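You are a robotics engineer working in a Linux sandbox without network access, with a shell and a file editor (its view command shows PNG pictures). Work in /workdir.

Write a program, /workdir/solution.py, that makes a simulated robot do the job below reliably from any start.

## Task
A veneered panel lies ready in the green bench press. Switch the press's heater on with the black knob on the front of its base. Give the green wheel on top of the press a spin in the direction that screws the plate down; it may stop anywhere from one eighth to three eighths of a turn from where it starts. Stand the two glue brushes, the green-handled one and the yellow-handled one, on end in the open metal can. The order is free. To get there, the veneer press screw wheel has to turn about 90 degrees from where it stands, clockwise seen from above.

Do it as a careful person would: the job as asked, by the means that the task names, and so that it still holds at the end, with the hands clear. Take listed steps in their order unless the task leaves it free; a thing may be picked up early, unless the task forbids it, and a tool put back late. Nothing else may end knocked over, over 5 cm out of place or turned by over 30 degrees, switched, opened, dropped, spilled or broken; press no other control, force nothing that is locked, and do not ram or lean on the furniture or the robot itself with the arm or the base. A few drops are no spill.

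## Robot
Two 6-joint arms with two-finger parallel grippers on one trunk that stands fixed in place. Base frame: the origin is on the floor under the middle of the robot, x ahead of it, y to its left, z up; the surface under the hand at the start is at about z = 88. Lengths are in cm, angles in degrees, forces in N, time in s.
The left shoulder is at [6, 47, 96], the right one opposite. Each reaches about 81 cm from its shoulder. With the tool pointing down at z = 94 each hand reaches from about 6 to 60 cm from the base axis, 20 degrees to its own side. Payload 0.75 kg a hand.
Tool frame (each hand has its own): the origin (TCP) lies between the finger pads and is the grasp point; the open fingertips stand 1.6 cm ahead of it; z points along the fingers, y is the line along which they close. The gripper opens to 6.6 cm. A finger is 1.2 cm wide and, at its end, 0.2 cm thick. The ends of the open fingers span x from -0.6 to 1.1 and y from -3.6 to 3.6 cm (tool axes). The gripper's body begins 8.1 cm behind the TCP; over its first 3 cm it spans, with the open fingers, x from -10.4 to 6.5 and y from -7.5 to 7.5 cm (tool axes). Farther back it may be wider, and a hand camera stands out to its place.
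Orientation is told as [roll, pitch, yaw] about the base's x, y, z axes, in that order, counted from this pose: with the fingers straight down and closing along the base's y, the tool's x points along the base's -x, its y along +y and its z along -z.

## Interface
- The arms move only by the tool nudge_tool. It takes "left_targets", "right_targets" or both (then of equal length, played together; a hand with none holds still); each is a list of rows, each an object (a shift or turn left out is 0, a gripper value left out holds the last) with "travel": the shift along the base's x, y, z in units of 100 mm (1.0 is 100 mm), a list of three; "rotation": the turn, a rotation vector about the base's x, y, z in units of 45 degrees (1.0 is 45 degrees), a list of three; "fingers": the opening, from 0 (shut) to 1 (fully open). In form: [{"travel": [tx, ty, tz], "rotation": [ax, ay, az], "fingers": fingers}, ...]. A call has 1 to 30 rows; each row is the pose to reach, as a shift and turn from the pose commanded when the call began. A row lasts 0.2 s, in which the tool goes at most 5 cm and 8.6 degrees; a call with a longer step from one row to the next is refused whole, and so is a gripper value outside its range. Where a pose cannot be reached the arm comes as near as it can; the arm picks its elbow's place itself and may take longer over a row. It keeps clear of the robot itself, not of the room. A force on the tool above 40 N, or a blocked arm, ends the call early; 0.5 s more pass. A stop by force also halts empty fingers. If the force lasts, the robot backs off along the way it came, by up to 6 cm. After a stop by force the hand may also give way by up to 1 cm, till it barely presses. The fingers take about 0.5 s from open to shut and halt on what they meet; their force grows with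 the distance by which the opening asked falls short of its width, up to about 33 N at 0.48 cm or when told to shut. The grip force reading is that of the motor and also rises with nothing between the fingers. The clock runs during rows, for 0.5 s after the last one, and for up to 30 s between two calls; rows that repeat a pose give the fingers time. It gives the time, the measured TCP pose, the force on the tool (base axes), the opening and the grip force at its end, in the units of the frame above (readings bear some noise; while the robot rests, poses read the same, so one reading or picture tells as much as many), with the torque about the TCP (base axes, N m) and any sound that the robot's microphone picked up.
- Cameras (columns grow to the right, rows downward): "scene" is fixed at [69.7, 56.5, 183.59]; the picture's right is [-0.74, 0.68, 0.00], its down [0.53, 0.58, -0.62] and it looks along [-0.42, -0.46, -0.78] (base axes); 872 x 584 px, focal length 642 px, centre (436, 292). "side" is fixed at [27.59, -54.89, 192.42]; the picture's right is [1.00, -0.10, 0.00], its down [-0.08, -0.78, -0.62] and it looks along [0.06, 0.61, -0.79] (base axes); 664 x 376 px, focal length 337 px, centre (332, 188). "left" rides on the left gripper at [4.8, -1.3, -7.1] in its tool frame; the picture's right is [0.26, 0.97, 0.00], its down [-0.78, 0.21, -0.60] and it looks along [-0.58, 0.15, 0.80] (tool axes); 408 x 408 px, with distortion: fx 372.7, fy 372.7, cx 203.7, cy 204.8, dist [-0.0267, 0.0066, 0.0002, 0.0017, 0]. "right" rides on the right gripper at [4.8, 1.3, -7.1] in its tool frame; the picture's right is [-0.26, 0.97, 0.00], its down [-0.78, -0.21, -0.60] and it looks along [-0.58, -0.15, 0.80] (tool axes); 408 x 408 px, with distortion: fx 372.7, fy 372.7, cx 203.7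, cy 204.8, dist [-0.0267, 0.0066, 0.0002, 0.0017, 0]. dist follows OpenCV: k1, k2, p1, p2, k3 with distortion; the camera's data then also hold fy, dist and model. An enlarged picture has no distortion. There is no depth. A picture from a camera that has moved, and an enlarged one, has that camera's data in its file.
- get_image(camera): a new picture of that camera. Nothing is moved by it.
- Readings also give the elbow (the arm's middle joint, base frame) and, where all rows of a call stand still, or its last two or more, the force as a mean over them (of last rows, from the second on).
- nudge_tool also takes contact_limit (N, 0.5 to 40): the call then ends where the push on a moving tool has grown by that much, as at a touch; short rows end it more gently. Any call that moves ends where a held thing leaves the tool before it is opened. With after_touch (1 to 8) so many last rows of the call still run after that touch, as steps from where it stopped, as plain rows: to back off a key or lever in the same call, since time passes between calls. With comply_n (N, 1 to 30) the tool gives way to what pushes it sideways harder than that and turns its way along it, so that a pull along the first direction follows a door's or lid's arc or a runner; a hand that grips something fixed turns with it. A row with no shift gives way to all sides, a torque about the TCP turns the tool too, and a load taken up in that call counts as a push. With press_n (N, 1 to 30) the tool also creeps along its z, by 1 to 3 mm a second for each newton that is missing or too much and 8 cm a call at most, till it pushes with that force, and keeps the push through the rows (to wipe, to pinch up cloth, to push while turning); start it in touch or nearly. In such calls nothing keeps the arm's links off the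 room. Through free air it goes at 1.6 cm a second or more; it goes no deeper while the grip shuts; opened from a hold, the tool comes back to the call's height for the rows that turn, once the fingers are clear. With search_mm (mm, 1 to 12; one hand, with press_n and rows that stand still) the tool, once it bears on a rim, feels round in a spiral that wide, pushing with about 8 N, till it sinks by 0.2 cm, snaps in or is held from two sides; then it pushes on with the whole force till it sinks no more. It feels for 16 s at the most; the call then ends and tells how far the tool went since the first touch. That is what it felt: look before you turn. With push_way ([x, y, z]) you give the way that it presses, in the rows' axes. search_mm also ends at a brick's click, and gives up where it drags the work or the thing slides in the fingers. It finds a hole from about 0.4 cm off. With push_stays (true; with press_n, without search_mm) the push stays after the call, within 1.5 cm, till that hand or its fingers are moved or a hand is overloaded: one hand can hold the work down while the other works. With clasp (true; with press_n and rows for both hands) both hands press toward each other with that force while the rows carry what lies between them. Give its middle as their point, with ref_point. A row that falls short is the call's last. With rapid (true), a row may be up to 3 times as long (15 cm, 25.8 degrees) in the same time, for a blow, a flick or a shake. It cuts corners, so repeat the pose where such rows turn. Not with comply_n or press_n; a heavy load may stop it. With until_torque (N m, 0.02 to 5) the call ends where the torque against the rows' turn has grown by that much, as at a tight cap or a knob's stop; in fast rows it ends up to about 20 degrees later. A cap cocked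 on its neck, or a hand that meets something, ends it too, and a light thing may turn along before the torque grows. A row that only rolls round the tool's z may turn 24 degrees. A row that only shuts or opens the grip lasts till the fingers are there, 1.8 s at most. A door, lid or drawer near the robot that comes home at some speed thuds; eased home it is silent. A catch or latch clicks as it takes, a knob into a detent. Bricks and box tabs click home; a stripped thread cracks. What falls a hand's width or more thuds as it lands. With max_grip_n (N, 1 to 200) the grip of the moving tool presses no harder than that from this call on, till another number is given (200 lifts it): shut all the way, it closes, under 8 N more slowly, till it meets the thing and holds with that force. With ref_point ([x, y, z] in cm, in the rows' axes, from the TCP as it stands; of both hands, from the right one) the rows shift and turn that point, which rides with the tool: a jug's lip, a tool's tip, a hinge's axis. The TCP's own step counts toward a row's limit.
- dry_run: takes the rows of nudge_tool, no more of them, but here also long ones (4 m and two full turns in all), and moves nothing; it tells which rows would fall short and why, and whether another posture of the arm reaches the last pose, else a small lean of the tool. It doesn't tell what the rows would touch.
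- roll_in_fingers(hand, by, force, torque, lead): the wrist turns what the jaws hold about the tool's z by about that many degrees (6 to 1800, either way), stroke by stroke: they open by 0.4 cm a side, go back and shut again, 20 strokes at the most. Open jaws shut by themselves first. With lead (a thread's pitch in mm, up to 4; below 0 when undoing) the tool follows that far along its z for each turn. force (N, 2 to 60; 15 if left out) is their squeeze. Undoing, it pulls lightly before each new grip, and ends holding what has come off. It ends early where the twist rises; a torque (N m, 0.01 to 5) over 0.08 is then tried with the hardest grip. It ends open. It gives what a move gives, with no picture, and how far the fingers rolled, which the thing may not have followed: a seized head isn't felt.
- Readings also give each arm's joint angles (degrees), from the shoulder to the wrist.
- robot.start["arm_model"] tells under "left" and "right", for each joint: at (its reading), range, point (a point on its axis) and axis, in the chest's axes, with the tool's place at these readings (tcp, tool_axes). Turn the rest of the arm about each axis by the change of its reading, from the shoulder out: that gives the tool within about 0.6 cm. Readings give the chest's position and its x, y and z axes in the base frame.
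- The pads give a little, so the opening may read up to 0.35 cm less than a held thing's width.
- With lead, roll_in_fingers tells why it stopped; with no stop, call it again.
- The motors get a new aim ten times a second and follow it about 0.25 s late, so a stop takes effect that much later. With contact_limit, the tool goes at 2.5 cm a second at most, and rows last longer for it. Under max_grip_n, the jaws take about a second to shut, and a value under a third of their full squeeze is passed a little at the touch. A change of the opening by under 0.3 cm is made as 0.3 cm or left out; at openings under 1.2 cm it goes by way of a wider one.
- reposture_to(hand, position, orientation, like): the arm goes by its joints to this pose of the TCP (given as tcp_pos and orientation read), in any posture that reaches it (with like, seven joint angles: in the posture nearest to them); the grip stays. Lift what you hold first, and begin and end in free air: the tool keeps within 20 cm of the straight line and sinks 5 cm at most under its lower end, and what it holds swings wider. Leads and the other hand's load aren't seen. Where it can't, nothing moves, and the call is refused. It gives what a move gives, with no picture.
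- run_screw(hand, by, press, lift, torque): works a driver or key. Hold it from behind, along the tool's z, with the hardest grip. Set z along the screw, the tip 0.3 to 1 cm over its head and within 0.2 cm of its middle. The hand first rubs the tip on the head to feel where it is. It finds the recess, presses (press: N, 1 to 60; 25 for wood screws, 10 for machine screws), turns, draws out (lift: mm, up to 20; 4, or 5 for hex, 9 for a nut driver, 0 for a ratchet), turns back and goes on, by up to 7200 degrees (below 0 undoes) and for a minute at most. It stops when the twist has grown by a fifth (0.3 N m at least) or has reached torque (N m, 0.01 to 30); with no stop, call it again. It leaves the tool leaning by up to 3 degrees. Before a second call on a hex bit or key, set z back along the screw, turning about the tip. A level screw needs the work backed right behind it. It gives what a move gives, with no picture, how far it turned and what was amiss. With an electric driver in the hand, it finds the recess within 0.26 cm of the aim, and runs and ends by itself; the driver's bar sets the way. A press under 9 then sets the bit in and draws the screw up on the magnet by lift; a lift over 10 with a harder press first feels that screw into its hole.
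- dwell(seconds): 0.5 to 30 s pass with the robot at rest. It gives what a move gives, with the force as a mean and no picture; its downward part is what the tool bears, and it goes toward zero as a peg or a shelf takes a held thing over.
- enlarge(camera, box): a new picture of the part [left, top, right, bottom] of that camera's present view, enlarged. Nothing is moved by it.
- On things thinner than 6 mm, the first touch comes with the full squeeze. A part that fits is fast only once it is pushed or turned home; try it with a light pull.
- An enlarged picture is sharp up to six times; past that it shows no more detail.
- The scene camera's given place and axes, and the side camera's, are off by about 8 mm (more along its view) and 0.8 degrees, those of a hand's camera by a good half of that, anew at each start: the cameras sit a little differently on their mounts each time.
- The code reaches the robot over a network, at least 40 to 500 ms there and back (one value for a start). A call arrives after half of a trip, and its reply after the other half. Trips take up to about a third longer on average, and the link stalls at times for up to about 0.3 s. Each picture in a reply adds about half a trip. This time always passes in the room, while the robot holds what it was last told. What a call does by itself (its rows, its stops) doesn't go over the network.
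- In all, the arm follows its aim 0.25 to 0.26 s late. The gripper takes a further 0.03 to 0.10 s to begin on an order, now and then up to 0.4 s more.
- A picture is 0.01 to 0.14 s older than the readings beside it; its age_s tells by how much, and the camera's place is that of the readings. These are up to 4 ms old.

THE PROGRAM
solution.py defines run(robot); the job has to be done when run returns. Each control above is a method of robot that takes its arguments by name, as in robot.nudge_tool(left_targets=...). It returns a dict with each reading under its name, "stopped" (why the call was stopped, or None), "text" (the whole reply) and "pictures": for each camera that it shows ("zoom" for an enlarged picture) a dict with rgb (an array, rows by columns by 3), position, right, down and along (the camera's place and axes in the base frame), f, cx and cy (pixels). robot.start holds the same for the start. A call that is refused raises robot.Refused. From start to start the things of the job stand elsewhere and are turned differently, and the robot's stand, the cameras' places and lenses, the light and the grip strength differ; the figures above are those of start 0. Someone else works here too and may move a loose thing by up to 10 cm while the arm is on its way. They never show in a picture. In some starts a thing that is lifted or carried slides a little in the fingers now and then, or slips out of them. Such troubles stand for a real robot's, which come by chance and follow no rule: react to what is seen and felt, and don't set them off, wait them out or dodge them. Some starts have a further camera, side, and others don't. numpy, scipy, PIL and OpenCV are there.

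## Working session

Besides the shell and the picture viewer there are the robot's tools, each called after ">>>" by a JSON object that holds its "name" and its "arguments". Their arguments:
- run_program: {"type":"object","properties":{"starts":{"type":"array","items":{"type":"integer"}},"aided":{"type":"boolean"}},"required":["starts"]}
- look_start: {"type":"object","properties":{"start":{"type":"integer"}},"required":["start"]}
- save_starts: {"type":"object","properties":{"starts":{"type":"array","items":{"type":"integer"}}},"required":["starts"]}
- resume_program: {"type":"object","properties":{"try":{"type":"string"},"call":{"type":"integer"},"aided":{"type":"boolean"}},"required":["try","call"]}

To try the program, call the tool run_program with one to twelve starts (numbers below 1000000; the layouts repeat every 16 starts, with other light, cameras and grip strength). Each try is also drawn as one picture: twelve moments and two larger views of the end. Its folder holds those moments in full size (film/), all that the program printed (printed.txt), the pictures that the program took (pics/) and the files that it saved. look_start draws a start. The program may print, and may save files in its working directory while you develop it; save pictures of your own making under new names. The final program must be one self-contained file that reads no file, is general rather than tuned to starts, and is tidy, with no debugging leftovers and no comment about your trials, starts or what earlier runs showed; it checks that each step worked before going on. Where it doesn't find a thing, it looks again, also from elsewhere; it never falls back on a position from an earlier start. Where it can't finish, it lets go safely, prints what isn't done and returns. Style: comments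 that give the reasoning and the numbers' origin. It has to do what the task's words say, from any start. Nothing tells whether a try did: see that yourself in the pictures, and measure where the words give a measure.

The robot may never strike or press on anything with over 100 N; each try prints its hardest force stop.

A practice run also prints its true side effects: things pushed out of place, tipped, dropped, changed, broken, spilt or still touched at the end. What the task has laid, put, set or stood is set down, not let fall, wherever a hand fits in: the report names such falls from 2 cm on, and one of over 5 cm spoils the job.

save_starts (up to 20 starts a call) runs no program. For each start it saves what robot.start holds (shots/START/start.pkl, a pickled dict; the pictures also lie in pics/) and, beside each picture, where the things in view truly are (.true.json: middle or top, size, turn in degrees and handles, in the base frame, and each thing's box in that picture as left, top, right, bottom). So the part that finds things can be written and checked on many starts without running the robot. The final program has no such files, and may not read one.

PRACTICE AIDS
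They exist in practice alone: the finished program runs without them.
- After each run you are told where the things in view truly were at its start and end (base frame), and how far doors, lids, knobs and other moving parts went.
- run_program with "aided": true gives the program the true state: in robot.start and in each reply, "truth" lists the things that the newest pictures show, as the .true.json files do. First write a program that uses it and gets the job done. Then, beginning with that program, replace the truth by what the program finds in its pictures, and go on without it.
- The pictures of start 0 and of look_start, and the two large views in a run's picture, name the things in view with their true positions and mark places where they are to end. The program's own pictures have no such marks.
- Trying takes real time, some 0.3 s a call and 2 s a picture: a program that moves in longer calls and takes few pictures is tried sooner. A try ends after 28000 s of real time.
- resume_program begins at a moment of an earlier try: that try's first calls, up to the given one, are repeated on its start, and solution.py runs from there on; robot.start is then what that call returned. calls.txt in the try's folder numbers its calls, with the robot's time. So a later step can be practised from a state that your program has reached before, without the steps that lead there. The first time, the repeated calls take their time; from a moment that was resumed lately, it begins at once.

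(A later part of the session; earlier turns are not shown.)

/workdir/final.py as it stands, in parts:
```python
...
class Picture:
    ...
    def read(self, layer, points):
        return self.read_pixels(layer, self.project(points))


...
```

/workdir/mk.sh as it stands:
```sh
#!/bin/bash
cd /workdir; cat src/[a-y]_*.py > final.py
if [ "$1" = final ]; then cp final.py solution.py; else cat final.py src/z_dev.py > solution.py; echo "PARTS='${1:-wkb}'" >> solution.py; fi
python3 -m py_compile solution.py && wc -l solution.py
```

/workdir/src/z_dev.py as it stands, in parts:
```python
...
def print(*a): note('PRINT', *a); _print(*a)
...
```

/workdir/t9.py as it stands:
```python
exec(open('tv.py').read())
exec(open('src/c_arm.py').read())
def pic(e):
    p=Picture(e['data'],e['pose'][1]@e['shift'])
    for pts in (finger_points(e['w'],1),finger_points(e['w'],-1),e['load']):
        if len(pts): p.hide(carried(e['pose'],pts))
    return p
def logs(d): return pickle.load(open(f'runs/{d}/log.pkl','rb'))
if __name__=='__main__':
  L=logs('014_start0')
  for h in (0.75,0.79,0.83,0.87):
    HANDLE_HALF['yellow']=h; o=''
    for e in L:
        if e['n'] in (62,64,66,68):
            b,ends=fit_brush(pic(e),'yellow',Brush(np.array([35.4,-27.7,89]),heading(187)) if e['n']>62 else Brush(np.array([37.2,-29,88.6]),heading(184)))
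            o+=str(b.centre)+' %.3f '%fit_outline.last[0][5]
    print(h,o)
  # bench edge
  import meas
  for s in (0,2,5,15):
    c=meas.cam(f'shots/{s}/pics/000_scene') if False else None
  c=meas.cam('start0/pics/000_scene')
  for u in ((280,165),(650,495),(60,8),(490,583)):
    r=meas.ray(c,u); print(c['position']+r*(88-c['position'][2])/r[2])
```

View /workdir/runs/024_start132/film.png

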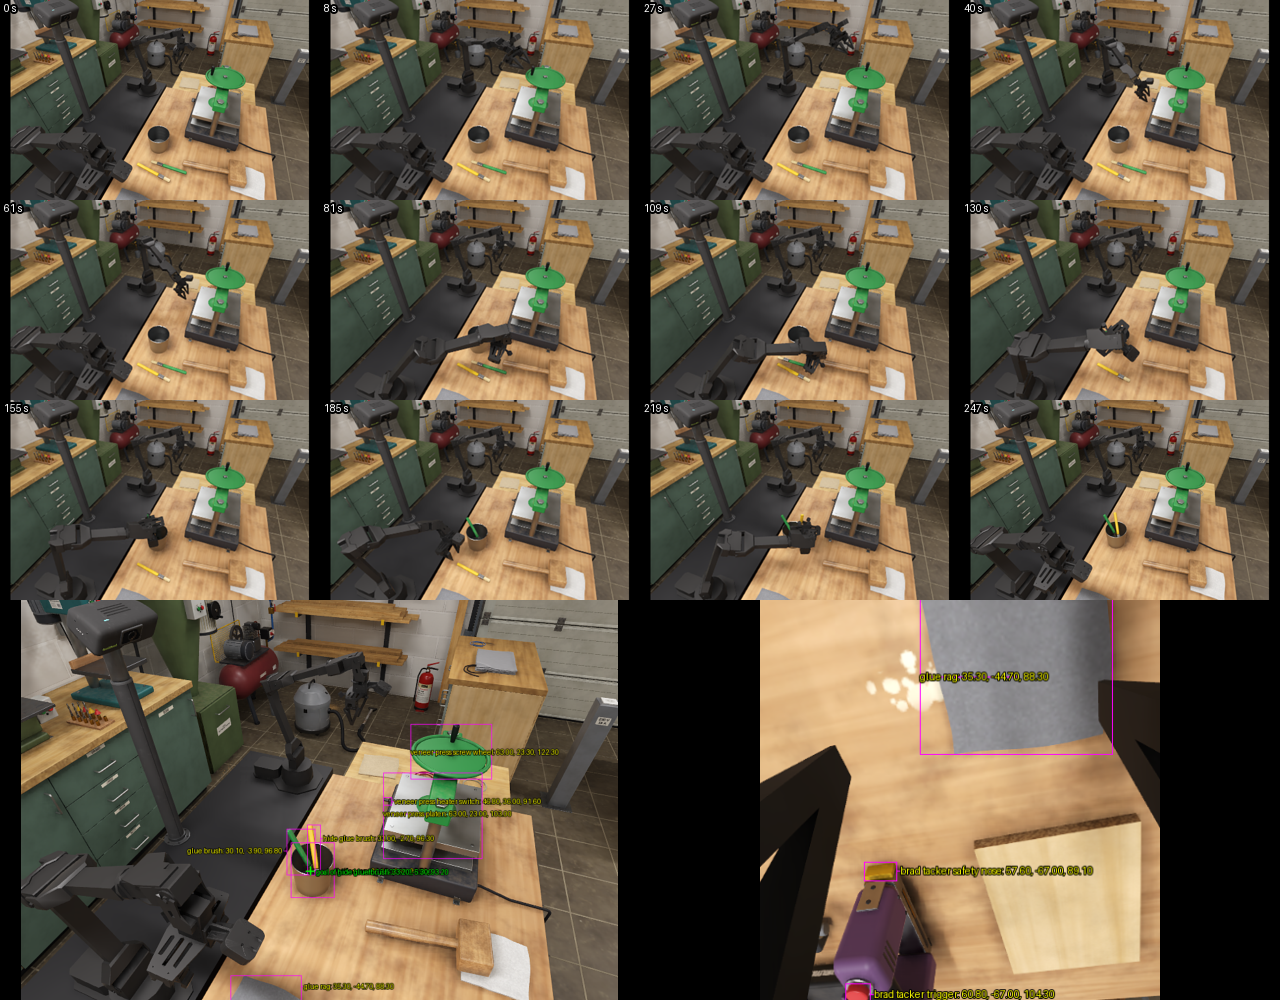

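```bash
cd /workdir && cat t22.py; python3 t22.py 020 | head -40; ls runs/024_start132 runs/024_start132/pics | head -120
```

```text
exec(open('t9.py').read().split("if __name__")[0])
import glob,os,re
for d in sorted(glob.glob('runs/%s_*'%sys.argv[1])):
    L=logs(d[5:]); T=open(d+'/trace.txt').read()
    for i,e in enumerate(L):
        if e['by']!='let_go': continue
        pre=T[:T.index('\n#%d '%e['n'])]
        colour=re.findall(r'look_past_brush (\w+)',pre)[-1]; n={'green':'glue brush','yellow':'hide glue brush'}[colour]
        g=re.findall(r'Grip\(sign=(-?\d), length=([\d.]+), tilt=(-?\d+)',pre)[-1]; est=re.findall(r'look_past_brush.*?([-\d.]+)\)*\n',pre)[-1]
        az,plan=re.findall(r'aim -> az (\S+) .*centre-can \[(.*?)\]',pre)[-1]; az=float(az); plan=np.array([float(x) for x in plan.split()]+[0]); o=unit(plan); f=heading(az)
        t=e['truth'][n]; can=np.array(e['truth']['boiler can']['centre']); can0=np.array(L[i-2]['truth']['boiler can']['centre']); c=np.array(t['centre'])-can0
        nxt=[x for x in L[i+1:] if x['by']=='see_into_can']
        z=nxt[0]['truth'][n]['centre'][2] if nxt else 0
        print(d[9:],colour[0],g,est,'az %.0f side %.0f'%(az,wrap(azimuth_of(o)-az)),'out %.1f fwd %.1f'%(c@o,(c-plan)@f),'push %.1f'%level_distance(can,can0),'tilt',t['tilt'],'yaw-az %.0f'%wrap(t['yaw']-az),'-> z',z,'q',e['q'].round())
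start103 g ('-1', '14.5', '20') 19.0 az 110 side 90 out 4.3 fwd -0.7 push 0.2 tilt 92 yaw-az -79 -> z 98.1 q [32. 22. 94. 81. 68. 56.]
start103 y ('1', '14.5', '20') 20 az 82 side -90 out 6.0 fwd 0.1 push 1.6 tilt 91 yaw-az -99 -> z 98.2 q [31. 30. 82. 83. 51. 85.]
start111 g ('1', '14.5', '30') 30 az 113 side 90 out 5.0 fwd 0.7 push 0.7 tilt 90 yaw-az 92 -> z 98.1 q [ 31.  -2. 115.  68.  67.  62.]
start111 y ('-1', '14.5', '20') 20 az 114 side -90 out 4.1 fwd 1.1 push 0.0 tilt 91 yaw-az 83 -> z 98.1 q [28. 26. 86. 73. 82. 78.]
start116 g ('1', '14.5', '10') 10 az 114 side -45 out 4.9 fwd 0.7 push 0.7 tilt 78 yaw-az -23 -> z 97.9 q [32. 29. 78. 77. 79. 82.]
start116 y ('1', '14.5', '20') 20 az 114 side 90 out 5.1 fwd 1.6 push 1.0 tilt 88 yaw-az 86 -> z 98.1 q [ 31.   9. 107.  78.  72.  56.]
start120 g ('-1', '14.5', '10') 8.0 az 100 side 0 out 4.5 fwd 0.1 push 0.0 tilt 82 yaw-az -167 -> z 98.1 q [23. 22. 94. 82. 73. 67.]
start120 y ('1', '14.5', '20') 20 az 100 side -90 out 4.1 fwd 0.5 push 0.0 tilt 93 yaw-az -111 -> z 98.2 q [16. 31. 78. 73. 82. 83.]
start122 g ('1', '14.5', '20') 20 az 69 side -90 out 3.7 fwd 0.8 push 0.0 tilt 87 yaw-az -65 -> z 98.1 q [18. 31. 76. 79. 52. 93.]
start122 y ('-1', '14.5', '30') 35.0 az 82 side 90 out 4.9 fwd 0.9 push 0.6 tilt 88 yaw-az -95 -> z 98.0 q [26. 17. 94. 69. 44. 76.]
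start124 g ('1', '14.5', '20') 20 az 108 side -90 out 4.3 fwd 0.3 push 0.0 tilt 86 yaw-az -67 -> z 98.1 q [24. 33. 72. 72. 83. 86.]
start124 y ('1', '14.5', '20') 20 az 109 side 90 out 5.1 fwd 0.9 push 0.7 tilt 89 yaw-az 89 -> z 98.1 q [ 26.  10. 109.  79.  71.  52.]
start97 g ('-1', '14.5', '20') 18.0 az 93 side 90 out 2.2 fwd -0.8 push 0.0 tilt 97 yaw-az -50 -> z 96.2 q [35. 26. 90. 90. 51. 57.]
start97 y ('1', '14.5', '20') 20 az 27 side 90 out 2.7 fwd 3.5 push 0.0 tilt 85 yaw-az 52 -> z 98.1 q [ 63.  37.  68. -79.  38. -99.]
start98 g ('1', '14.5', '20') 20 az 93 side 89 out 4.1 fwd 0.6 push 0.0 tilt 92 yaw-az 102 -> z 98.0 q [36. 21. 93. 87. 50. 61.]
start98 y ('1', '14.5', '20') 20 az 68 side -90 out 4.6 fwd 0.7 push 0.0 tilt 92 yaw-az -100 -> z 98.2 q [32. 28. 84. 88. 37. 87.]
runs/024_start132:
calls.txt
film
film.png
pics
printed.txt
solution.py

runs/024_start132/pics:
000_left.json
000_left.png
000_right.json
000_right.png
000_scene.json
000_scene.png
000_side.json
000_side.png
001_scene.json
001_scene.png
002_side.json
002_side.png
003_scene.json
003_scene.png
004_side.json
004_side.png
006_left.json
006_left.png
009_left.json
009_left.png
019_scene.json
019_scene.png
020_side.json
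020_side.png
024_left.json
024_left.png
026_left.json
026_left.png
028_left.json
028_left.png
031_left.json
031_left.png
033_left.json
033_left.png
035_left.json
035_left.png
038_left.json
038_left.png
046_left.json
046_left.png
050_scene.json
050_scene.png
051_side.json
051_side.png
054_right.json
054_right.png
057_right.json
057_right.png
059_right.json
059_right.png
061_right.json
061_right.png
068_right.json
068_right.png
071_right.json
071_right.png
073_right.json
073_right.png
075_right.json
075_right.png
080_right.json
080_right.png
092_right.json
092_right.png
094_right.json
094_right.png
100_right.json
100_right.png
119_right.json
119_right.png
123_right.json
123_right.png
125_right.json
125_right.png
128_right.json
128_right.png
130_right.json
130_right.png
134_right.json
134_right.png
144_right.json
144_right.png
146_right.json
146_right.png
152_right.json
152_right.png
166_right.json
166_right.png
```

```bash
cd /workdir && cp -r src src_024 && cp solution.py sol_024.py && ./mk.sh wkb
```

```text
1597 solution.py
```

>>> {"name": "run_program", "arguments": {"starts": [128,129,130,132,133,135], "aided": true}}

```text
start 128: the program ran to its end; ended at 229 s after 151 calls; force stops 1, the hardest at 40 N; side effects: none; picture: runs/025_start128/film.png
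truly, at the start (base frame, cm): veneer press heater switch middle [46.8, 36.0, 91.6], turned to -0.0 degrees (shut 0.0, open 90.0); veneer press screw wheel middle [62.7, 23.0, 122.3], turned to 0.0 degrees (shut 0.0, open 1800.0); glue brush middle [33.9, -11.6, 88.6], turned 105.0 degrees; boiler can middle [45.0, -8.0, 93.5], turned 0.0 degrees; hide glue brush middle [35.7, -27.2, 88.6], turned 7.0 degrees; glue rag middle [35.3, -44.7, 88.3], its own corners [[26.9, -52.5, 88.4], [42.6, -53.0, 88.3], [43.4, -37.3, 88.3], [27.7, -36.8, 88.4]], 100% lying open; brad tacker trigger middle [60.8, -67.0, 104.3], slid to -0.0 (shut 0.0, open 0.4); veneer press platen middle [63.0, 23.0, 103.2], slid to 0.0 (shut 0.0, open 4.0); brad tacker safety nose middle [57.6, -67.0, 89.1], slid to -0.0 (shut 0.0, open 0.4); tack cloth middle [36.2, 73.3, 80.3], its own corners [[28.6, 63.9, 80.4], [45.2, 65.7, 80.4], [43.6, 82.3, 80.3], [27.0, 80.5, 80.4]], 100% lying open; laid-up veneer panel middle [63.0, 23.0, 97.4], turned 0.0 degrees
truly, at the end (base frame, cm): veneer press heater switch middle [46.8, 36.0, 91.6], turned to 90.0 degrees (shut 0.0, open 90.0); veneer press screw wheel middle [63.0, 23.3, 122.3], turned to 83.8 degrees (shut 0.0, open 1800.0); glue brush middle [49.6, -9.7, 98.2], turned -6.0 degrees; boiler can middle [45.3, -8.9, 93.5], turned 4.0 degrees; hide glue brush middle [41.2, -10.2, 98.1], turned 8.0 degrees; glue rag middle [35.3, -44.7, 88.3], its own corners [[26.9, -52.5, 88.4], [42.6, -53.0, 88.3], [43.4, -37.3, 88.3], [27.7, -36.8, 88.4]], 100% lying open; brad tacker trigger middle [60.8, -67.0, 104.3], slid to -0.0 (shut 0.0, open 0.4); veneer press platen middle [63.0, 23.0, 103.0], slid to 0.19 (shut 0.0, open 4.0); brad tacker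 safety nose middle [57.6, -67.0, 89.1], slid to -0.0 (shut 0.0, open 0.4)
truly, parts that move: veneer press heater switch turns from 0 (shut) to 90 (open) degrees: -0 at the start, -0 to 90 on the way, 90 at the end; veneer press screw wheel turns from 0 (shut) to 1800 (open) degrees: 0 at the start, 0 to 83.8 on the way, 83.8 at the end; brad tacker trigger slides from 0 (shut) to 4 (open) mm: -0 at the start, -0 to -0 on the way, -0 at the end; veneer press platen slides from 0 (shut) to 40 (open) mm: 0 at the start, 0 to 1.9 on the way, 1.9 at the end; brad tacker safety nose slides from 0 (shut) to 4 (open) mm: -0 at the start, -0 to -0 on the way, -0 at the end; knob drawer slides from 0 (shut) to 306 (open) mm: 0 at the start, 0 to 0 on the way, 0 at the end; glide drawer slides from 0 (shut) to 306 (open) mm: 0 at the start, 0 to 0 on the way, 0 at the end; clamp cupboard door turns from 0 (shut) to 100 (open) degrees: 0 at the start, 0 to 0 on the way, 0 at the end
Trouble in turning the wheel: it has turned by -38 degrees
Trouble in standing the green brush in the can: it does not lie where it was seen
The whole job is done.

start 129: the program ran to its end; ended at 325 s after 188 calls; force stops 0; side effects: none; picture: runs/025_start129/film.png
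truly, at the start (base frame, cm): veneer press heater switch middle [56.8, 36.0, 91.6], turned to -0.0 degrees (shut 0.0, open 90.0); veneer press screw wheel middle [72.7, 23.0, 122.3], turned to 0.0 degrees (shut 0.0, open 1800.0); glue brush middle [46.8, -18.6, 88.6], turned 13.0 degrees; boiler can middle [48.0, 0.4, 93.5], turned -1.0 degrees; hide glue brush middle [52.8, -30.4, 88.6], turned 178.0 degrees; glue rag middle [45.3, -44.7, 88.3], its own corners [[36.9, -52.5, 88.4], [52.6, -53.0, 88.3], [53.4, -37.3, 88.3], [37.7, -36.8, 88.4]], 100% lying open
truly, at the end (base frame, cm): veneer press heater switch middle [56.8, 36.0, 91.6], turned to 89.5 degrees (shut 0.0, open 90.0); veneer press screw wheel middle [73.0, 23.3, 122.3], turned to 86.5 degrees (shut 0.0, open 1800.0); glue brush middle [47.1, -2.0, 96.2], turned 56.0 degrees; boiler can middle [47.8, 0.2, 93.5], turned -1.0 degrees; hide glue brush middle [44.6, 2.8, 97.3], turned -180.0 degrees; glue rag middle [45.3, -44.7, 88.3], its own corners [[36.9, -52.5, 88.4], [52.6, -53.0, 88.3], [53.4, -37.3, 88.3], [37.7, -36.8, 88.4]], 100% lying open
truly, parts that move: veneer press heater switch turns from 0 (shut) to 90 (open) degrees: -0 at the start, -0 to 90 on the way, 89.5 at the end; veneer press screw wheel turns from 0 (shut) to 1800 (open) degrees: 0 at the start, 0 to 86.5 on the way, 86.5 at the end; veneer press platen slides from 0 (shut) to 40 (open) mm: 0 at the start, 0 to 1.9 on the way, 1.9 at the end; brad tacker safety nose slides from 0 (shut) to 4 (open) mm: -0 at the start, -0 to -0 on the way, -0 at the end; brad tacker trigger slides from 0 (shut) to 4 (open) mm: -0 at the start, -0 to -0 on the way, -0 at the end
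Trouble in standing the green brush in the can: stopped in row 8 (right hand): the held thing left the tool; the commanded pose is now the measured one
Trouble in standing the green brush in the can: stopped in row 8 (right hand): the held thing left the tool; the commanded pose is now the measured one
The whole job is done.

start 130: the program ran to its end; ended at 262 s after 155 calls; force stops 0; side effects: none; picture: runs/025_start130/film.png
truly, at the start (base frame, cm): veneer press heater switch middle [56.8, 36.0, 91.6], turned to -0.0 degrees (shut 0.0, open 90.0); veneer press screw wheel middle [72.7, 23.0, 122.3], turned to 0.0 degrees (shut 0.0, open 1800.0); glue brush middle [49.5, -16.2, 88.6], turned 153.0 degrees; boiler can middle [47.4, -0.9, 93.5], turned -84.0 degrees; hide glue brush middle [53.1, -27.0, 88.6], turned 178.0 degrees; glue rag middle [45.3, -44.7, 88.3], its own corners [[36.9, -52.5, 88.4], [52.6, -53.0, 88.3], [53.4, -37.3, 88.3], [37.7, -36.8, 88.4]], 100% lying open
truly, at the end (base frame, cm): veneer press heater switch middle [56.8, 36.0, 91.6], turned to 90.0 degrees (shut 0.0, open 90.0); veneer press screw wheel middle [73.0, 23.3, 122.3], turned to 83.4 degrees (shut 0.0, open 1800.0); glue brush middle [43.0, -0.2, 98.0], turned -171.0 degrees; boiler can middle [47.4, -0.9, 93.5], turned -84.0 degrees; hide glue brush middle [51.8, -2.0, 98.2], turned 5.0 degrees; glue rag middle [45.3, -44.7, 88.3], its own corners [[36.9, -52.5, 88.4], [52.6, -53.0, 88.3], [53.4, -37.3, 88.3], [37.7, -36.8, 88.4]], 100% lying open
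truly, parts that move: veneer press heater switch turns from 0 (shut) to 90 (open) degrees: -0 at the start, -0 to 90 on the way, 90 at the end; veneer press screw wheel turns from 0 (shut) to 1800 (open) degrees: 0 at the start, 0 to 83.4 on the way, 83.4 at the end; veneer press platen slides from 0 (shut) to 40 (open) mm: 0 at the start, 0 to 1.9 on the way, 1.9 at the end
Trouble in standing the green brush in the can: stopped in row 9 (right hand): the held thing left the tool; the commanded pose is now the measured one
The whole job is done.

start 132: the program ran to its end; ended at 326 s after 194 calls; force stops 0; side effects: none; picture: runs/025_start132/film.png
truly, at the start (base frame, cm): veneer press heater switch middle [46.8, 36.0, 91.6], turned to -0.0 degrees (shut 0.0, open 90.0); veneer press screw wheel middle [62.7, 23.0, 122.3], turned to 0.0 degrees (shut 0.0, open 1800.0); glue brush middle [45.3, -19.0, 88.6], turned 0.0 degrees; boiler can middle [35.7, -8.0, 93.5], turned 169.0 degrees; hide glue brush middle [38.7, -24.4, 88.6], turned 171.0 degrees; glue rag middle [35.3, -44.7, 88.3], its own corners [[26.9, -52.5, 88.4], [42.6, -53.0, 88.3], [43.4, -37.3, 88.3], [27.7, -36.8, 88.4]], 100% lying open; brad tacker trigger middle [60.8, -67.0, 104.3], slid to -0.0 (shut 0.0, open 0.4); veneer press platen middle [63.0, 23.0, 103.2], slid to 0.0 (shut 0.0, open 4.0); brad tacker safety nose middle [57.6, -67.0, 89.1], slid to -0.0 (shut 0.0, open 0.4); tack cloth middle [36.2, 73.3, 80.3], its own corners [[28.6, 63.9, 80.4], [45.2, 65.7, 80.4], [43.6, 82.3, 80.3], [27.0, 80.5, 80.4]], 100% lying open; sander battery middle [41.0, -88.0, 101.0], turned -90.0 degrees
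truly, at the end (base frame, cm): veneer press heater switch middle [46.8, 36.0, 91.6], turned to 88.8 degrees (shut 0.0, open 90.0); veneer press screw wheel middle [63.0, 23.3, 122.3], turned to 90.2 degrees (shut 0.0, open 1800.0); glue brush middle [33.9, -5.6, 96.2], turned 125.0 degrees; boiler can middle [34.6, -7.8, 93.5], turned 173.0 degrees; hide glue brush middle [30.3, -8.5, 98.1], turned -152.0 degrees; glue rag middle [35.3, -44.7, 88.3], its own corners [[26.9, -52.5, 88.4], [42.6, -53.0, 88.3], [43.4, -37.3, 88.3], [27.7, -36.8, 88.4]], 100% lying open; brad tacker trigger middle [60.8, -67.0, 104.3], slid to -0.0 (shut 0.0, open 0.4); veneer press platen middle [63.0, 23.0, 103.0], slid to 0.2 (shut 0.0, open 4.0); brad tacker safety nose middle [57.6, -67.0, 89.1], slid to -0.0 (shut 0.0, open 0.4); sander battery middle [41.0, -88.0, 101.0], turned -90.0 degrees
truly, parts that move: veneer press heater switch turns from 0 (shut) to 90 (open) degrees: -0 at the start, -0 to 89 on the way, 88.8 at the end; veneer press screw wheel turns from 0 (shut) to 1800 (open) degrees: 0 at the start, 0 to 90.2 on the way, 90.2 at the end; brad tacker trigger slides from 0 (shut) to 4 (open) mm: -0 at the start, -0 to -0 on the way, -0 at the end; veneer press platen slides from 0 (shut) to 40 (open) mm: 0 at the start, 0 to 2 on the way, 2 at the end; brad tacker safety nose slides from 0 (shut) to 4 (open) mm: -0 at the start, -0 to -0 on the way, -0 at the end
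Trouble in standing the yellow brush in the can: it cannot be brought into the can
The whole job is done.

start 133: the program ran to its end; ended at 229 s after 133 calls; force stops 0; side effects: none; picture: runs/025_start133/film.png
truly, at the start (base frame, cm): veneer press heater switch middle [51.8, 41.0, 91.6], turned to -0.0 degrees (shut 0.0, open 90.0); veneer press screw wheel middle [67.7, 28.0, 122.3], turned to 0.0 degrees (shut 0.0, open 1800.0); glue brush middle [45.0, -15.2, 88.6], turned -28.0 degrees; boiler can middle [43.2, 2.0, 93.5], turned -173.0 degrees; hide glue brush middle [52.2, -32.2, 88.6], turned -93.0 degrees; glue rag middle [40.3, -39.7, 88.3], its own corners [[31.9, -47.5, 88.4], [47.6, -48.0, 88.3], [48.4, -32.3, 88.3], [32.7, -31.8, 88.4]], 100% lying open; brad tacker trigger middle [65.8, -62.0, 104.3], slid to -0.0 (shut 0.0, open 0.4); sander battery middle [46.0, -83.0, 101.0], turned -90.0 degrees; veneer press platen middle [68.0, 28.0, 103.2], slid to 0.0 (shut 0.0, open 4.0); brad tacker safety nose middle [62.6, -62.0, 89.1], slid to -0.0 (shut 0.0, open 0.4)
truly, at the end (base frame, cm): veneer press heater switch middle [51.8, 41.0, 91.6], turned to 88.9 degrees (shut 0.0, open 90.0); veneer press screw wheel middle [68.0, 28.3, 122.3], turned to 88.5 degrees (shut 0.0, open 1800.0); glue brush middle [41.2, -0.9, 97.0], turned 59.0 degrees; boiler can middle [43.5, 1.8, 93.5], turned -170.0 degrees; hide glue brush middle [44.7, -0.2, 96.1], turned -78.0 degrees; glue rag middle [40.3, -39.7, 88.3], its own corners [[31.9, -47.5, 88.4], [47.6, -48.0, 88.3], [48.4, -32.3, 88.3], [32.7, -31.8, 88.4]], 100% lying open; brad tacker trigger middle [65.8, -62.0, 104.3], slid to -0.0 (shut 0.0, open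 0.4); sander battery middle [46.0, -83.0, 101.0], turned -90.0 degrees; veneer press platen middle [68.0, 28.0, 103.0], slid to 0.2 (shut 0.0, open 4.0)
truly, parts that move: veneer press heater switch turns from 0 (shut) to 90 (open) degrees: -0 at the start, -0 to 88.9 on the way, 88.9 at the end; veneer press screw wheel turns from 0 (shut) to 1800 (open) degrees: 0 at the start, 0 to 88.5 on the way, 88.5 at the end; brad tacker trigger slides from 0 (shut) to 4 (open) mm: -0 at the start, -0 to -0 on the way, -0 at the end; veneer press platen slides from 0 (shut) to 40 (open) mm: 0 at the start, 0 to 2 on the way, 2 at the end; brad tacker safety nose slides from 0 (shut) to 4 (open) mm: -0 at the start, -0 to -0 on the way, -0 at the end; palm sander pad turns from 0 (shut) to 360 (open) degrees: -0 at the start, -0 to -0 on the way, -0 at the end
The whole job is done.

start 135: the program ran to its end; ended at 211 s after 139 calls; force stops 0; side effects: none; picture: runs/025_start135/film.png
truly, at the start (base frame, cm): veneer press heater switch middle [56.8, 36.0, 91.6], turned to -0.0 degrees (shut 0.0, open 90.0); veneer press screw wheel middle [72.7, 23.0, 122.3], turned to 0.0 degrees (shut 0.0, open 1800.0); glue brush middle [55.3, -19.0, 88.6], turned 0.0 degrees; boiler can middle [42.8, -1.7, 93.5], turned 55.0 degrees; hide glue brush middle [58.7, -28.1, 88.6], turned -169.0 degrees; glue rag middle [45.3, -44.7, 88.3], its own corners [[36.9, -52.5, 88.4], [52.6, -53.0, 88.3], [53.4, -37.3, 88.3], [37.7, -36.8, 88.4]], 100% lying open
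truly, at the end (base frame, cm): veneer press heater switch middle [56.8, 36.0, 91.6], turned to 87.9 degrees (shut 0.0, open 90.0); veneer press screw wheel middle [73.0, 23.3, 122.3], turned to 80.3 degrees (shut 0.0, open 1800.0); glue brush middle [39.1, -3.4, 98.1], turned 12.0 degrees; boiler can middle [43.3, -1.8, 93.5], turned 56.0 degrees; hide glue brush middle [47.7, -2.9, 98.2], turned -14.0 degrees; glue rag middle [45.3, -44.7, 88.3], its own corners [[36.9, -52.5, 88.4], [52.6, -53.0, 88.3], [53.4, -37.3, 88.3], [37.7, -36.8, 88.4]], 100% lying open
truly, parts that move: veneer press heater switch turns from 0 (shut) to 90 (open) degrees: -0 at the start, -0 to 87.9 on the way, 87.9 at the end; veneer press screw wheel turns from 0 (shut) to 1800 (open) degrees: 0 at the start, 0 to 82.7 on the way, 80.3 at the end; veneer press platen slides from 0 (shut) to 40 (open) mm: 0 at the start, 0 to 1.8 on the way, 1.8 at the end; knob drawer slides from 0 (shut) to 306 (open) mm: 0 at the start, 0 to 0 on the way, 0 at the end; glide drawer slides from 0 (shut) to 306 (open) mm: 0 at the start, 0 to 0 on the way, 0 at the end; brad tacker trigger slides from 0 (shut) to 4 (open) mm: -0 at the start, -0 to -0 on the way, -0 at the end; brad tacker safety nose slides from 0 (shut) to 4 (open) mm: -0 at the start, -0 to -0 on the way, -0 at the end
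The whole job is done.
```

```bash
cd /workdir && python3 t22.py 025
```

```text
start128 g ('1', '16.5', '10') 10 az 88 side -90 out 4.9 fwd -1.5 push 0.8 tilt 92 yaw-az -104 -> z 98.2 q [21. 29. 86. 91. 67. 76.]
start128 y ('-1', '14.5', '30') 29.0 az 102 side 90 out 4.5 fwd -1.2 push 0.4 tilt 92 yaw-az -81 -> z 98.1 q [ 26.  14. 102.  72.  62.  60.]
start129 g ('-1', '14.5', '20') 14.0 az 93 side 90 out 1.9 fwd -0.9 push 0.0 tilt 97 yaw-az -53 -> z 96.2 q [34. 28. 90. 95. 53. 53.]
start129 y ('1', '14.5', '20') 20 az 27 side 90 out 3.5 fwd 2.4 push 0.3 tilt 88 yaw-az 67 -> z 97.3 q [ 65.  36.  70. -81.  39. -96.]
start130 g ('1', '14.5', '30') 30 az 80 side 90 out 3.9 fwd 0.6 push 0.0 tilt 90 yaw-az 89 -> z 98.1 q [43. 17. 90. 62. 31. 95.]
start130 y ('1', '14.5', '20') 27.5 az 68 side -90 out 4.4 fwd 0.7 push 0.0 tilt 86 yaw-az -61 -> z 98.2 q [ 33.  29.  77.  69.  38. 106.]
start132 g ('1', '14.5', '10') 10 az 114 side -45 out 4.4 fwd 0.3 push 0.2 tilt 77 yaw-az -23 -> z 97.9 q [32. 28. 78. 77. 79. 82.]
start132 y ('1', '14.5', '20') 20 az 114 side 90 out 5.1 fwd 1.7 push 1.1 tilt 90 yaw-az 93 -> z 98.1 q [ 31.   9. 110.  79.  72.  52.]
start133 g ('-1', '14.5', '30') 31.0 az 85 side 90 out 4.3 fwd 0.2 push 0.0 tilt 92 yaw-az -79 -> z 98.1 q [48. 15. 95. 70. 29. 85.]
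start133 y ('1', '14.5', '20') 20 az 73 side -90 out 4.4 fwd 0.3 push 0.0 tilt 94 yaw-az -113 -> z 96.1 q [37. 26. 86. 89. 37. 86.]
start135 g ('-1', '14.5', '20') 25.0 az 110 side 90 out 4.4 fwd -0.6 push 0.2 tilt 92 yaw-az -82 -> z 98.1 q [33. 20. 93. 74. 65. 61.]
start135 y ('1', '14.5', '20') 20 az 82 side -90 out 5.2 fwd -0.5 push 0.7 tilt 91 yaw-az -98 -> z 98.2 q [31. 28. 85. 84. 51. 85.]
```

```bash
cd /workdir && cat tr.sh ev.sh; W=170 ./tr.sh 025_start128 1 50
```

```text
#!/bin/bash
# tr.sh RUN [from] [to]: compact trace
sed -n "/^#${2:-1} /,/^#${3:-9999} /p" runs/$1/trace.txt | grep -v -E "camera_shift|pic (scene|side) $|pic (right|left) $" | sed -E "s/ +/ /g; s/\(\[ ?/[/g; s/\]\)/]/g; s/, / /g; s/ 0\)/)/g; s/stopped in row/row/; s/\(right hand\): //" | cut -c1-${W:-170}
#!/bin/bash
# ev.sh RUN: where the can moved, stops, troubles
python3 - "$1" <<'P'
import re,sys
last=None
for line in open('runs/%s/trace.txt'%sys.argv[1]):
    m=re.search(r"\('b' (\[.*?\]) (\S+)",line)
    if m:
        c=[float(x) for x in m[1][1:-1].split()]
        if last and max(abs(a-b) for a,b in zip(c,last))>0.35: print(line.split()[0],'can',m[1],m[2],end='; ')
        if not last or max(abs(a-b) for a,b in zip(c,last))>0.35: last=c
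    if line.startswith('#'): n=line.split()[0]
    if 'STOP' in line: print(n,line.split()[1],line[line.index('STOP'):].strip()[:90],end='; ')
    elif 'heard' in line: print(n,line[line.index('heard'):].strip()[:40],end='; ')
    if 'PRINT' in line: print(n,line.strip()[-45:])
P
#1 pic scene [('g' [33.9 -11.6 88.6] 105.0 0 1.2) ('b' [45.0 -8.0 93.5] 0.0 0 11.0) ('h' [35.7 -27.2 88.6] 7.0 0 1.2)]
 spot_can -> [44.6 -7.2 99. ]
 spot_things -> ([63.3  24.38 122.3 ] [44.6 -7.2 99. ])
 crank_azimuth -> 179.7580940750512
 crank_azimuth -> 181.2334265771175
 wheel_state -> ((-179.50423967391566) (0.0))
 plan_crank -> (15 -20)
#5 travel l t4 n10 p [ 43.64 29.1 129.32] F [ -8 6 -11] w 6.60 q [ 29 -16 80 -10 57 10] 
 find_crank -> [ 56.34 22.12 122.91]| x [-2.18] on 27/30
#7 approach_crank l t6 n4 p [ 50.37 23.95 128.61] F [-12 8 -11] w 6.60 q [ 32 -5 76 -16 42 16] 
 find_crank -> [ 55.84 22.86 122.7 ]| x [-2.87] on 26/27
 approach_crank -> [ 55.84 22.86 122.7 ]
#9 crank_stroke l t8 n4 p [ 55.65 22.79 127.06] F [-13 7 -10] w 6.60 q [ 29 2 76 -18 30 19] 
#10 set_fingers l t13 n3 p [ 56.08 23.26 127.29] F [-7 6 0] w 1.48 q [ 28 2 75 -18 29 19] max_grip_n=10 
#11 crank_stroke l t19 n29 p [ 63.41 30.31 127.04] F [-17 5 -2] w 1.30 q [ 14 11 63 10 31 -10] 
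#12 set_fingers l t21 n3 p [ 63.43 29.97 126.97] F [-13 3 -7] w 6.55 q [ 15 11 63 11 31 -11] max_grip_n=200 
#13 crank_stroke l t22 n5 p [ 61.93 30.42 128.09] F [ 2 -1 -8] w 6.55 q [ 14 10 62 10 36 -10] 
#14 crank_stroke l t24 n7 p [ 50.5 34.84 132.66] F [ 9 -2 2] w 6.55 q [12 -5 63 7 61 -7] 
 crank_azimuth -> 340.60806257901527
 crank_azimuth -> 96.03509193014506
 wheel_state -> ((38.32157725458015) (-37.82581692849581))
PRINT Trouble in turning the wheel: it has turned by -38 degrees
#17 set_fingers l t26 n3 p [ 50.43 34.88 132.61] F [ 7 0 -1] w 6.55 q [13 -5 63 7 61 -7] max_grip_n=200 
#18 withdraw l t28 n7 p [ 43.94 37.11 138.78] F [ 2 -2 -8] w 6.55 q [10 -9 52 9 76 -7] 
 crank_azimuth -> 94.24766014307376
 crank_azimuth -> 95.71986498927265
 wheel_state -> ((94.98376256617321) (85.51199775991114))
#21 travel l t32 n10 p [ 29.41 47. 117.06] F [11 -2 9] w 6.55 q [ 0 -20 89 0 110 0] 
#22 travel l t34 n9 p [37.21 37.86 97.11] F [11 -4 2] w 6.55 q [ 26 -21 136 -26 36 44] 
 find_plate -> ([47.33 36.11 91.71] [-3.  0.03 1.52])| x [-3. 0.03 1.52] on 93/96
#24 switch_heater l t35 n2 p [40.02 36.05 94.85] F [-11 4 0] w 6.55 q [ 25 -14 135 -29 27 50] 
 find_plate -> ([47.45 36.35 91.53] [-2.98 0.12 1.93])| x [0.02 0.11 0.41] on 96/96
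 pointer_angle -> -46.035634844714544
#26 twist_knob l t37 n7 p [42.2 35.41 93.65] F [-8 10 2] w 6.55 q [ 42 8 121 -61 65 65] 
 find_plate -> ([47.  36.53 90.82] [-2.17 0.97 1.72])| x [ 0.8 0.86 -0.24] on 89/89
 pointer_angle -> -44.4576261261879
#28 twist_knob l t39 n6 p [41.56 36.2 92.57] F [12 -7 -3] w 6.55 q [ 24 -7 132 -32 27 52] 
 find_plate -> ([47.43 36.48 91.55] [-3.14 0.11 2.14])| x [-0.96 -0.86 0.45] on 96/96
 pointer_angle -> -45.676670587467726
#30 twist_knob l t41 n7 p [41.85 36.96 94.49] F [ 2 -2 7] w 6.55 q [ -4 -7 142 96 38 -63] 
 find_plate -> ([48.06 37.57 91.87] [-1.95 -0.06 3.62])| x [ 1.2 -0.11 1.49] on 96/96
 pointer_angle -> -44.8385510962796
#32 twist_knob l t42 n2 p [43.83 37.88 92.47] F [-11 -1 2] w 4.56 q [ -5 0 139 95 38 -65] 
 find_plate -> ([48.21 37.57 91.81] [-1.61 -0.1  3.8 ])| x [ 0.34 -0.02 0.18] on 87/87
 pointer_angle -> -46.20653256824785
#34 twist_knob l t44 n5 p [46.06 38.37 92.44] F [-13 1 1] w 4.56 q [ -5 3 135 96 36 -66] 
 find_plate -> ([48.21 37.46 91.83] [-1.65 0.01 3.61])| x [-0.05 0.1 -0.19] on 66/68
 pointer_angle -> -45.59245103057034
#36 twist_knob l t45 n2 p [45.98 38.1 92.43] F [-8 1 1] w 4.56 q [ -4 3 135 96 36 -65] 
 find_plate -> ([48.21 37.42 91.85] [-1.67 0.12 3.56])| x [-0.02 0.11 -0.06] on 67/69
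 pointer_angle -> -45.60218708832664
#38 set_fingers l t47 n3 p [45.95 37.83 92.53] F [-11 -2 4] w 0.99 q [ -4 3 135 95 37 -65] 
#39 twist_knob l t54 n30 p [44.99 35.96 91.53] F [-12 9 4] w 1.02 q [ 39 16 116 -63 65 65] heard: click
#40 set_fingers l t55 n3 p [45.06 35.95 91.49] F [-9 6 3] w 3.31 q [ 39 16 116 -63 65 65] 
#41 twist_knob l t56 n2 p [42.16 35.54 91.79] F [11 -9 -7] w 3.31 q [ 43 13 120 -62 67 66] 
#42 switch_heater l t58 n7 p [40.58 35.93 94.76] F [12 -8 -2] w 6.60 q [ 27 -11 132 -33 31 56] 
 find_plate -> ([47.35 36.3  91.51] [-3.12 0.25 2.15])| x [-1.46 0.06 -1.4 ] on 94/96
 pointer_angle -> 45.08332363168399
#44 switch_heater l t60 n3 p [ 35.12 36.02 102.23] F [ 3 0 -9] w 6.60 q [ 31 -28 131 -23 47 46] 
#45 travel l t62 n7 p [ 30.07 46.86 116.82] F [ -9 -2 -12] w 6.60 q [ 0 -20 89 1 109 0] 
#46 travel r t62 n1 p [ 30.01 -46.97 115.8 ] F [ 1 0 -1] w 6.60 q [ 0 -19 91 0 109 0] 
 spot_can -> [44.55 -7.15 99. ]
 pointed_brush -> 2.0
 spot_brush green -> ([33.09 -11.05 88.6 ] -76 0.6)
 pointed_brush -> 2.0
 spot_brush green -> ([33.69 -10.75 88.6 ] -76 0.6)
#49 travel r t68 n11 p [ 22.16 -19.34 113.5 ] F [ -6 -12 -10] w 6.60 q [ 60 -6 82 0 104 7] 
```

```bash
cd /workdir && ./ev.sh 025_start132; echo; grep -n -E "find_can|grey_around|lower_into|aim ->|look_past|PRINT|find_standing|plan_grip" runs/025_start132/trace.txt | sed -E 's/ +/ /g' | cut -c1-150 | tail -62
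```

```text
#33 heard: click; #148 in the can: it cannot be brought into the can
#183 can [34.6 -7.8 93.5] 173.0; #194 PRINT The whole job is done.

130:#73 lower_into_can r t129 n4 p [ 37.7 -5.54 106.21] F [-4 -1 3] w 1.49 q [31 25 82 76 80 82] 
132: look_past_brush green -> (10, 10)
133: grey_around -> True
134:#75 lower_into_can r t131 n4 p [ 38.55 -4.07 105.61] F [-16 -12 0] w 1.49 q [32 28 78 76 79 83] 
136: lower_into_can green -> True
148: find_can -> [ 34.45 -6.42 100.65]| x [0.71 1.45] on 69/72
149: find_standing green -> ([34.37, -1.51, 99.74]), ([ 0.11, -0.14, -0.98]))
150: find_standing yellow -> None
154: find_can -> [34.99 -7.19 99.51]| x [2.53 3.44] on 39/39
159: plan_grip -> Grip(sign=1, length=14.5, tilt=20, lean=10, slope=(0.8595254494944288))
184: look_past_brush yellow -> (20, 20)
185: find_can -> [ 36.01 -7.29 102.02]| x [0.2 1.3] on 29/29
186: aim -> az 114 cost 0.5 centre-can [-4.07 -1.81] sure False
189: look_past_brush yellow -> (20, (27.5))
190: lower_into_can yellow -> False
193: look_past_brush yellow -> (20, 20)
194: find_can -> [ 36.32 -7.45 102.03]| x [0.18 1.24] on 26/27
195: aim -> az 113 cost 0.6 centre-can [-4.11 -1.74] sure True
198: look_past_brush yellow -> (20, (27.5))
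199: lower_into_can yellow -> False
202: look_past_brush yellow -> (20, 20)
203: find_can -> [ 36.27 -7.28 101.89]| x [2.23 2.4 ] on 34/34
204: aim -> az 113 cost 0.6 centre-can [-4.12 -1.71] sure True
207: look_past_brush yellow -> (20, (27.5))
208: lower_into_can yellow -> False
211: look_past_brush yellow -> (20, 20)
212: find_can -> [ 36.26 -7.39 102.04]| x [0.05 1.46] on 30/31
213: aim -> az 113 cost 0.6 centre-can [-4.11 -1.72] sure True
216: look_past_brush yellow -> (20, (27.5))
217: lower_into_can yellow -> False
220: look_past_brush yellow -> (20, 20)
221: find_can -> [ 36.38 -7.55 102.17]| x [-0.02 1.78] on 24/25
222: aim -> az 113 cost 0.6 centre-can [-4.12 -1.72] sure True
225: look_past_brush yellow -> (20, (27.5))
226: lower_into_can yellow -> False
229: look_past_brush yellow -> (20, 20)
230: find_can -> [ 36.36 -7.42 102.05]| x [1.38 2.19] on 29/29
231: aim -> az 112 cost 0.6 centre-can [-4.12 -1.7 ] sure True
234: look_past_brush yellow -> (20, (27.5))
235: lower_into_can yellow -> False
238: look_past_brush yellow -> (20, 20)
239: find_can -> [ 36.29 -7.34 101.95]| x [1.18 1.73] on 32/33
240: aim -> az 113 cost 0.6 centre-can [-4.12 -1.71] sure True
243: look_past_brush yellow -> (20, (27.5))
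244: lower_into_can yellow -> False
259:PRINT Trouble in standing the yellow brush in the can: it cannot be brought into the can
264: find_can -> [35.47 -6.79 99.19]| x [2.85 3.41] on 39/39
269: plan_grip -> Grip(sign=1, length=14.5, tilt=20, lean=10, slope=(0.8595254494944288))
294: look_past_brush yellow -> (20, 20)
295: find_can -> [ 35.98 -7.05 101.72]| x [2.48 1.62] on 44/44
296: aim -> az 114 cost 0.6 centre-can [-4.08 -1.8 ] sure False
299: look_past_brush yellow -> (20, 20)
300: grey_around -> True
304:#176 lower_into_can r t294 n5 p [ 33.46 -9.26 106.48] F [1 0 6] w 1.49 q [ 31 11 100 75 74 62] 
306: look_past_brush yellow -> (20, 20)
307: grey_around -> True
308:#178 lower_into_can r t296 n5 p [ 32.08 -10.11 104.48] F [16 7 -2] w 1.49 q [ 31 10 106 76 73 60] 
313: lower_into_can yellow -> True
325: find_can -> [ 33.6 -6.26 101.2 ]| x [2.63 1.53] on 65/72
326: find_standing green -> ([32.75, -3.49, 98.4 ]), ([ 0.29, -0.54, -0.79]))
327: find_standing yellow -> ([ 28.57, -6.5 , 100.37]), ([ 0. , 0.13, -0.99]))
329:PRINT The whole job is done.
```

```bash
cd /workdir && n=$(grep -n "lower_into_can green -> True" runs/025_start129/trace.txt | cut -d: -f1); sed -n "$((n-24)),$((n+18))p" runs/025_start129/trace.txt | sed -E 's/ +/ /g' | cut -c1-190; python3 - <<'E'
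import pickle,sys
exec(open('/workdir/t9.py').read().split("if __name__")[0])
for run in ('025_start129','025_start132','025_start133'):
    L=logs(run); t=L[-1]['truth']
    print(run,[(k,t[k]['tilt'],t[k]['centre']) for k in t if 'brush' in k])
E
```

```text
#114 set_fingers r t188 n3 p [ 38.38 -19.45 90.03] F [-7 -6 1] w 1.52 q [ 45 10 112 -15 41 38] 
#115 pick_brush r t191 n9 p [ 38.4 -19.05 101.7 ] F [ 0 -1 -9] w 1.48 q [ 45 4 96 -10 66 32] 
#116 travel r t195 n19 p [ 42.54 -14.27 119.01] F [-16 -6 -12] w 1.48 q [ 24 11 66 48 81 114] 
#117 pic right [('g' [42.5 -15.8 114.6] -92.0 71 18.9) ('b' [48.0 0.4 93.5] -1.0 0 11.0) ('h' [52.8 -30.4 88.6] 178.0 0 1.2)]
 look_past_brush green -> (20, (15.5))
 find_can -> [49.41 -0.05 97.86]| x [-3.04 -2.58] on 64/64
 aim -> az 93 cost 1.1 centre-can [-4.45 -0.21] sure False
#118 travel r t198 n5 p [ 46.4 -1.48 117.7 ] F [-13 -10 -5] w 1.48 q [33 25 60 69 60 96] 
#119 pic right [('g' [47.5 -1.2 113.8] 31.0 93 19.6) ('b' [48.0 0.4 93.5] -1.0 0 11.0) ('h' [52.8 -30.4 88.6] 178.0 0 1.2)]
 look_past_brush green -> ((15.5), (15.0))
 grey_around -> True
#120 feel_down r t200 n8 p [ 46.54 -1.28 115.26] F [7 4 6] w 1.48 q [33 26 64 72 58 90] press_n=6 
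#121 feel_down r t202 n8 p [ 46.5 -1.31 113. ] F [6 2 6] w 1.48 q [33 26 69 75 57 85] press_n=6 
#122 feel_down r t205 n8 p [ 46.4 -1.37 110.89] F [4 2 6] w 1.48 q [33 26 72 78 56 80] press_n=6 
#123 lower_into_can r t206 n5 p [ 46.14 -1.31 106.39] F [5 0 5] w 1.48 q [33 28 78 82 55 72] 
#124 pic right [('g' [47.6 -0.7 102.9] 36.0 94 19.6) ('b' [48.0 0.4 93.5] -1.0 0 11.0) ('h' [52.8 -30.4 88.6] 178.0 0 1.2)]
 look_past_brush green -> ((15.5), (14.0))
 grey_around -> True
#125 lower_into_can r t208 n4 p [ 44.64 -1.27 103.43] F [17 11 -2] w 1.48 q [34 27 84 85 53 68] 
#126 settle r t210 n4 p [ 44.22 -1.45 105.67] F [ 6 3 -6] w 1.48 q [34 25 84 85 53 68] 
#127 feel_down r t212 n8 p [ 43.98 -1.53 105.08] F [6 4 4] w 1.48 q [34 25 86 88 53 63] press_n=6 
#128 feel_down r t214 n8 p [ 43.86 -1.6 103.26] F [3 1 5] w 1.48 q [34 26 88 91 53 58] press_n=6 
#129 feel_down r t216 n8 p [ 43.95 -1.57 101.41] F [2 1 9] w 1.48 q [34 28 90 94 53 54] press_n=6 
#130 feel_down r t219 n8 p [ 43.94 -1.57 101.37] F [1 2 8] w 1.48 q [34 28 90 95 53 53] press_n=6 
 lower_into_can green -> True
#131 pic right [('g' [46.1 -0.6 98.1] 40.0 97 19.5) ('b' [48.0 0.4 93.5] -1.0 0 11.0) ('h' [52.8 -30.4 88.6] 178.0 0 1.2)]
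#132 unload r t220 n1 p [ 43.91 -1.56 101.36] F [1 2 6] w 1.48 q [34 28 90 95 53 53] 
#133 set_fingers r t221 n3 p [ 43.75 -1.64 100.81] F [-4 -2 3] w 2.18 q [34 28 90 94 53 54] 
#134 set_fingers r t223 n3 p [ 43.74 -1.65 100.77] F [-2 0 3] w 3.20 q [34 28 90 94 53 54] 
#135 set_fingers r t224 n3 p [ 43.74 -1.66 100.72] F [-1 -1 2] w 4.41 q [34 28 90 93 53 54] 
#136 set_fingers r t226 n3 p [ 43.75 -1.65 100.72] F [-2 -1 3] w 5.50 q [34 28 90 94 53 54] 
#137 set_fingers r t227 n3 p [ 43.71 -1.66 100.64] F [-5 -3 2] w 6.59 q [35 28 90 93 53 54] 
#138 let_go r t229 n8 p [ 42.99 -3.66 100.01] F [14 10 -5] w 6.59 q [33 26 96 96 54 50] 
#139 let_go r t232 n8 p [ 42.84 -8.37 111.37] F [-1 2 -8] w 6.59 q [28 13 93 84 60 68] 
#140 travel r t234 n6 p [ 47.6 -15.33 123.21] F [ 3 2 -5] w 6.59 q [ 24 7 67 42 62 131] 
#141 pic right [('g' [47.4 -1.8 96.2] 60.0 131 15.6) ('b' [48.0 0.4 93.5] -1.0 0 11.0) ('h' [52.8 -30.4 88.6] 178.0 0 1.2)]
 find_can -> [49.55 -0.17 98.3 ]| x [-3.96 -2.91] on 68/72
 find_standing green -> ([49.16, -2.73, 95.28]), ([-0.3 , -0.57, 0.77]))
 find_standing yellow -> None
#142 travel r t239 n20 p [ 30. -47.35 117.75] F [11 1 8] w 6.59 q [ -2 -16 84 1 116 -3] 
#143 travel r t242 n8 p [ 40.76 -31.21 113.28] F [-12 -6 -9] w 6.59 q [ 25 6 68 -1 106 6] 
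#144 pic right 
 find_can -> None| x [0. 0.] on 0/9
025_start129 [('glue brush', 131, [47.1, -2.0, 96.2]), ('hide glue brush', 117, [44.6, 2.8, 97.3])]
025_start132 [('glue brush', 50, [33.9, -5.6, 96.2]), ('hide glue brush', 90, [30.3, -8.5, 98.1])]
025_start133 [('glue brush', 122, [41.2, -0.9, 97.0]), ('hide glue brush', 131, [44.7, -0.2, 96.1])]
```

```bash
cd /workdir && cat t9.py | head -30; cat > t30.py <<'E'
exec(open('t9.py').read().split("if __name__")[0])
import glob
ims=[]
for d in sorted(glob.glob('runs/025_*'))[:4]:
    L=logs(d[5:])
    for i,e in enumerate(L):
        if e['by']=='let_go':
            row=[np.array(x['data']['rgb'])[:,:,::-1].copy() for x in L[i-2:i+1]]
            for im,x in zip(row,L[i-2:i+1]): cv2.putText(im,'%s #%d'%(d[-3:],x['n']),(5,20),0,0.7,(255,255,255),2)
            ims.append(np.hstack(row))
ims=[cv2.resize(i,None,fx=0.6,fy=0.6,interpolation=cv2.INTER_AREA) for i in ims]
cv2.imwrite('m1.png',np.vstack([np.hstack(ims[k:k+2]) for k in range(0,8,2)]))
E
python3 t30.py
```

```text
exec(open('tv.py').read())
exec(open('src/c_arm.py').read())
def pic(e):
    p=Picture(e['data'],e['pose'][1]@e['shift'])
    for pts in (finger_points(e['w'],1),finger_points(e['w'],-1),e['load']):
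        if len(pts): p.hide(carried(e['pose'],pts))
    return p
def logs(d): return pickle.load(open(f'runs/{d}/log.pkl','rb'))
if __name__=='__main__':
  L=logs('014_start0')
  for h in (0.75,0.79,0.83,0.87):
    HANDLE_HALF['yellow']=h; o=''
    for e in L:
        if e['n'] in (62,64,66,68):
            b,ends=fit_brush(pic(e),'yellow',Brush(np.array([35.4,-27.7,89]),heading(187)) if e['n']>62 else Brush(np.array([37.2,-29,88.6]),heading(184)))
            o+=str(b.centre)+' %.3f '%fit_outline.last[0][5]
    print(h,o)
  # bench edge
  import meas
  for s in (0,2,5,15):
    c=meas.cam(f'shots/{s}/pics/000_scene') if False else None
  c=meas.cam('start0/pics/000_scene')
  for u in ((280,165),(650,495),(60,8),(490,583)):
    r=meas.ray(c,u); print(c['position']+r*(88-c['position'][2])/r[2])
```

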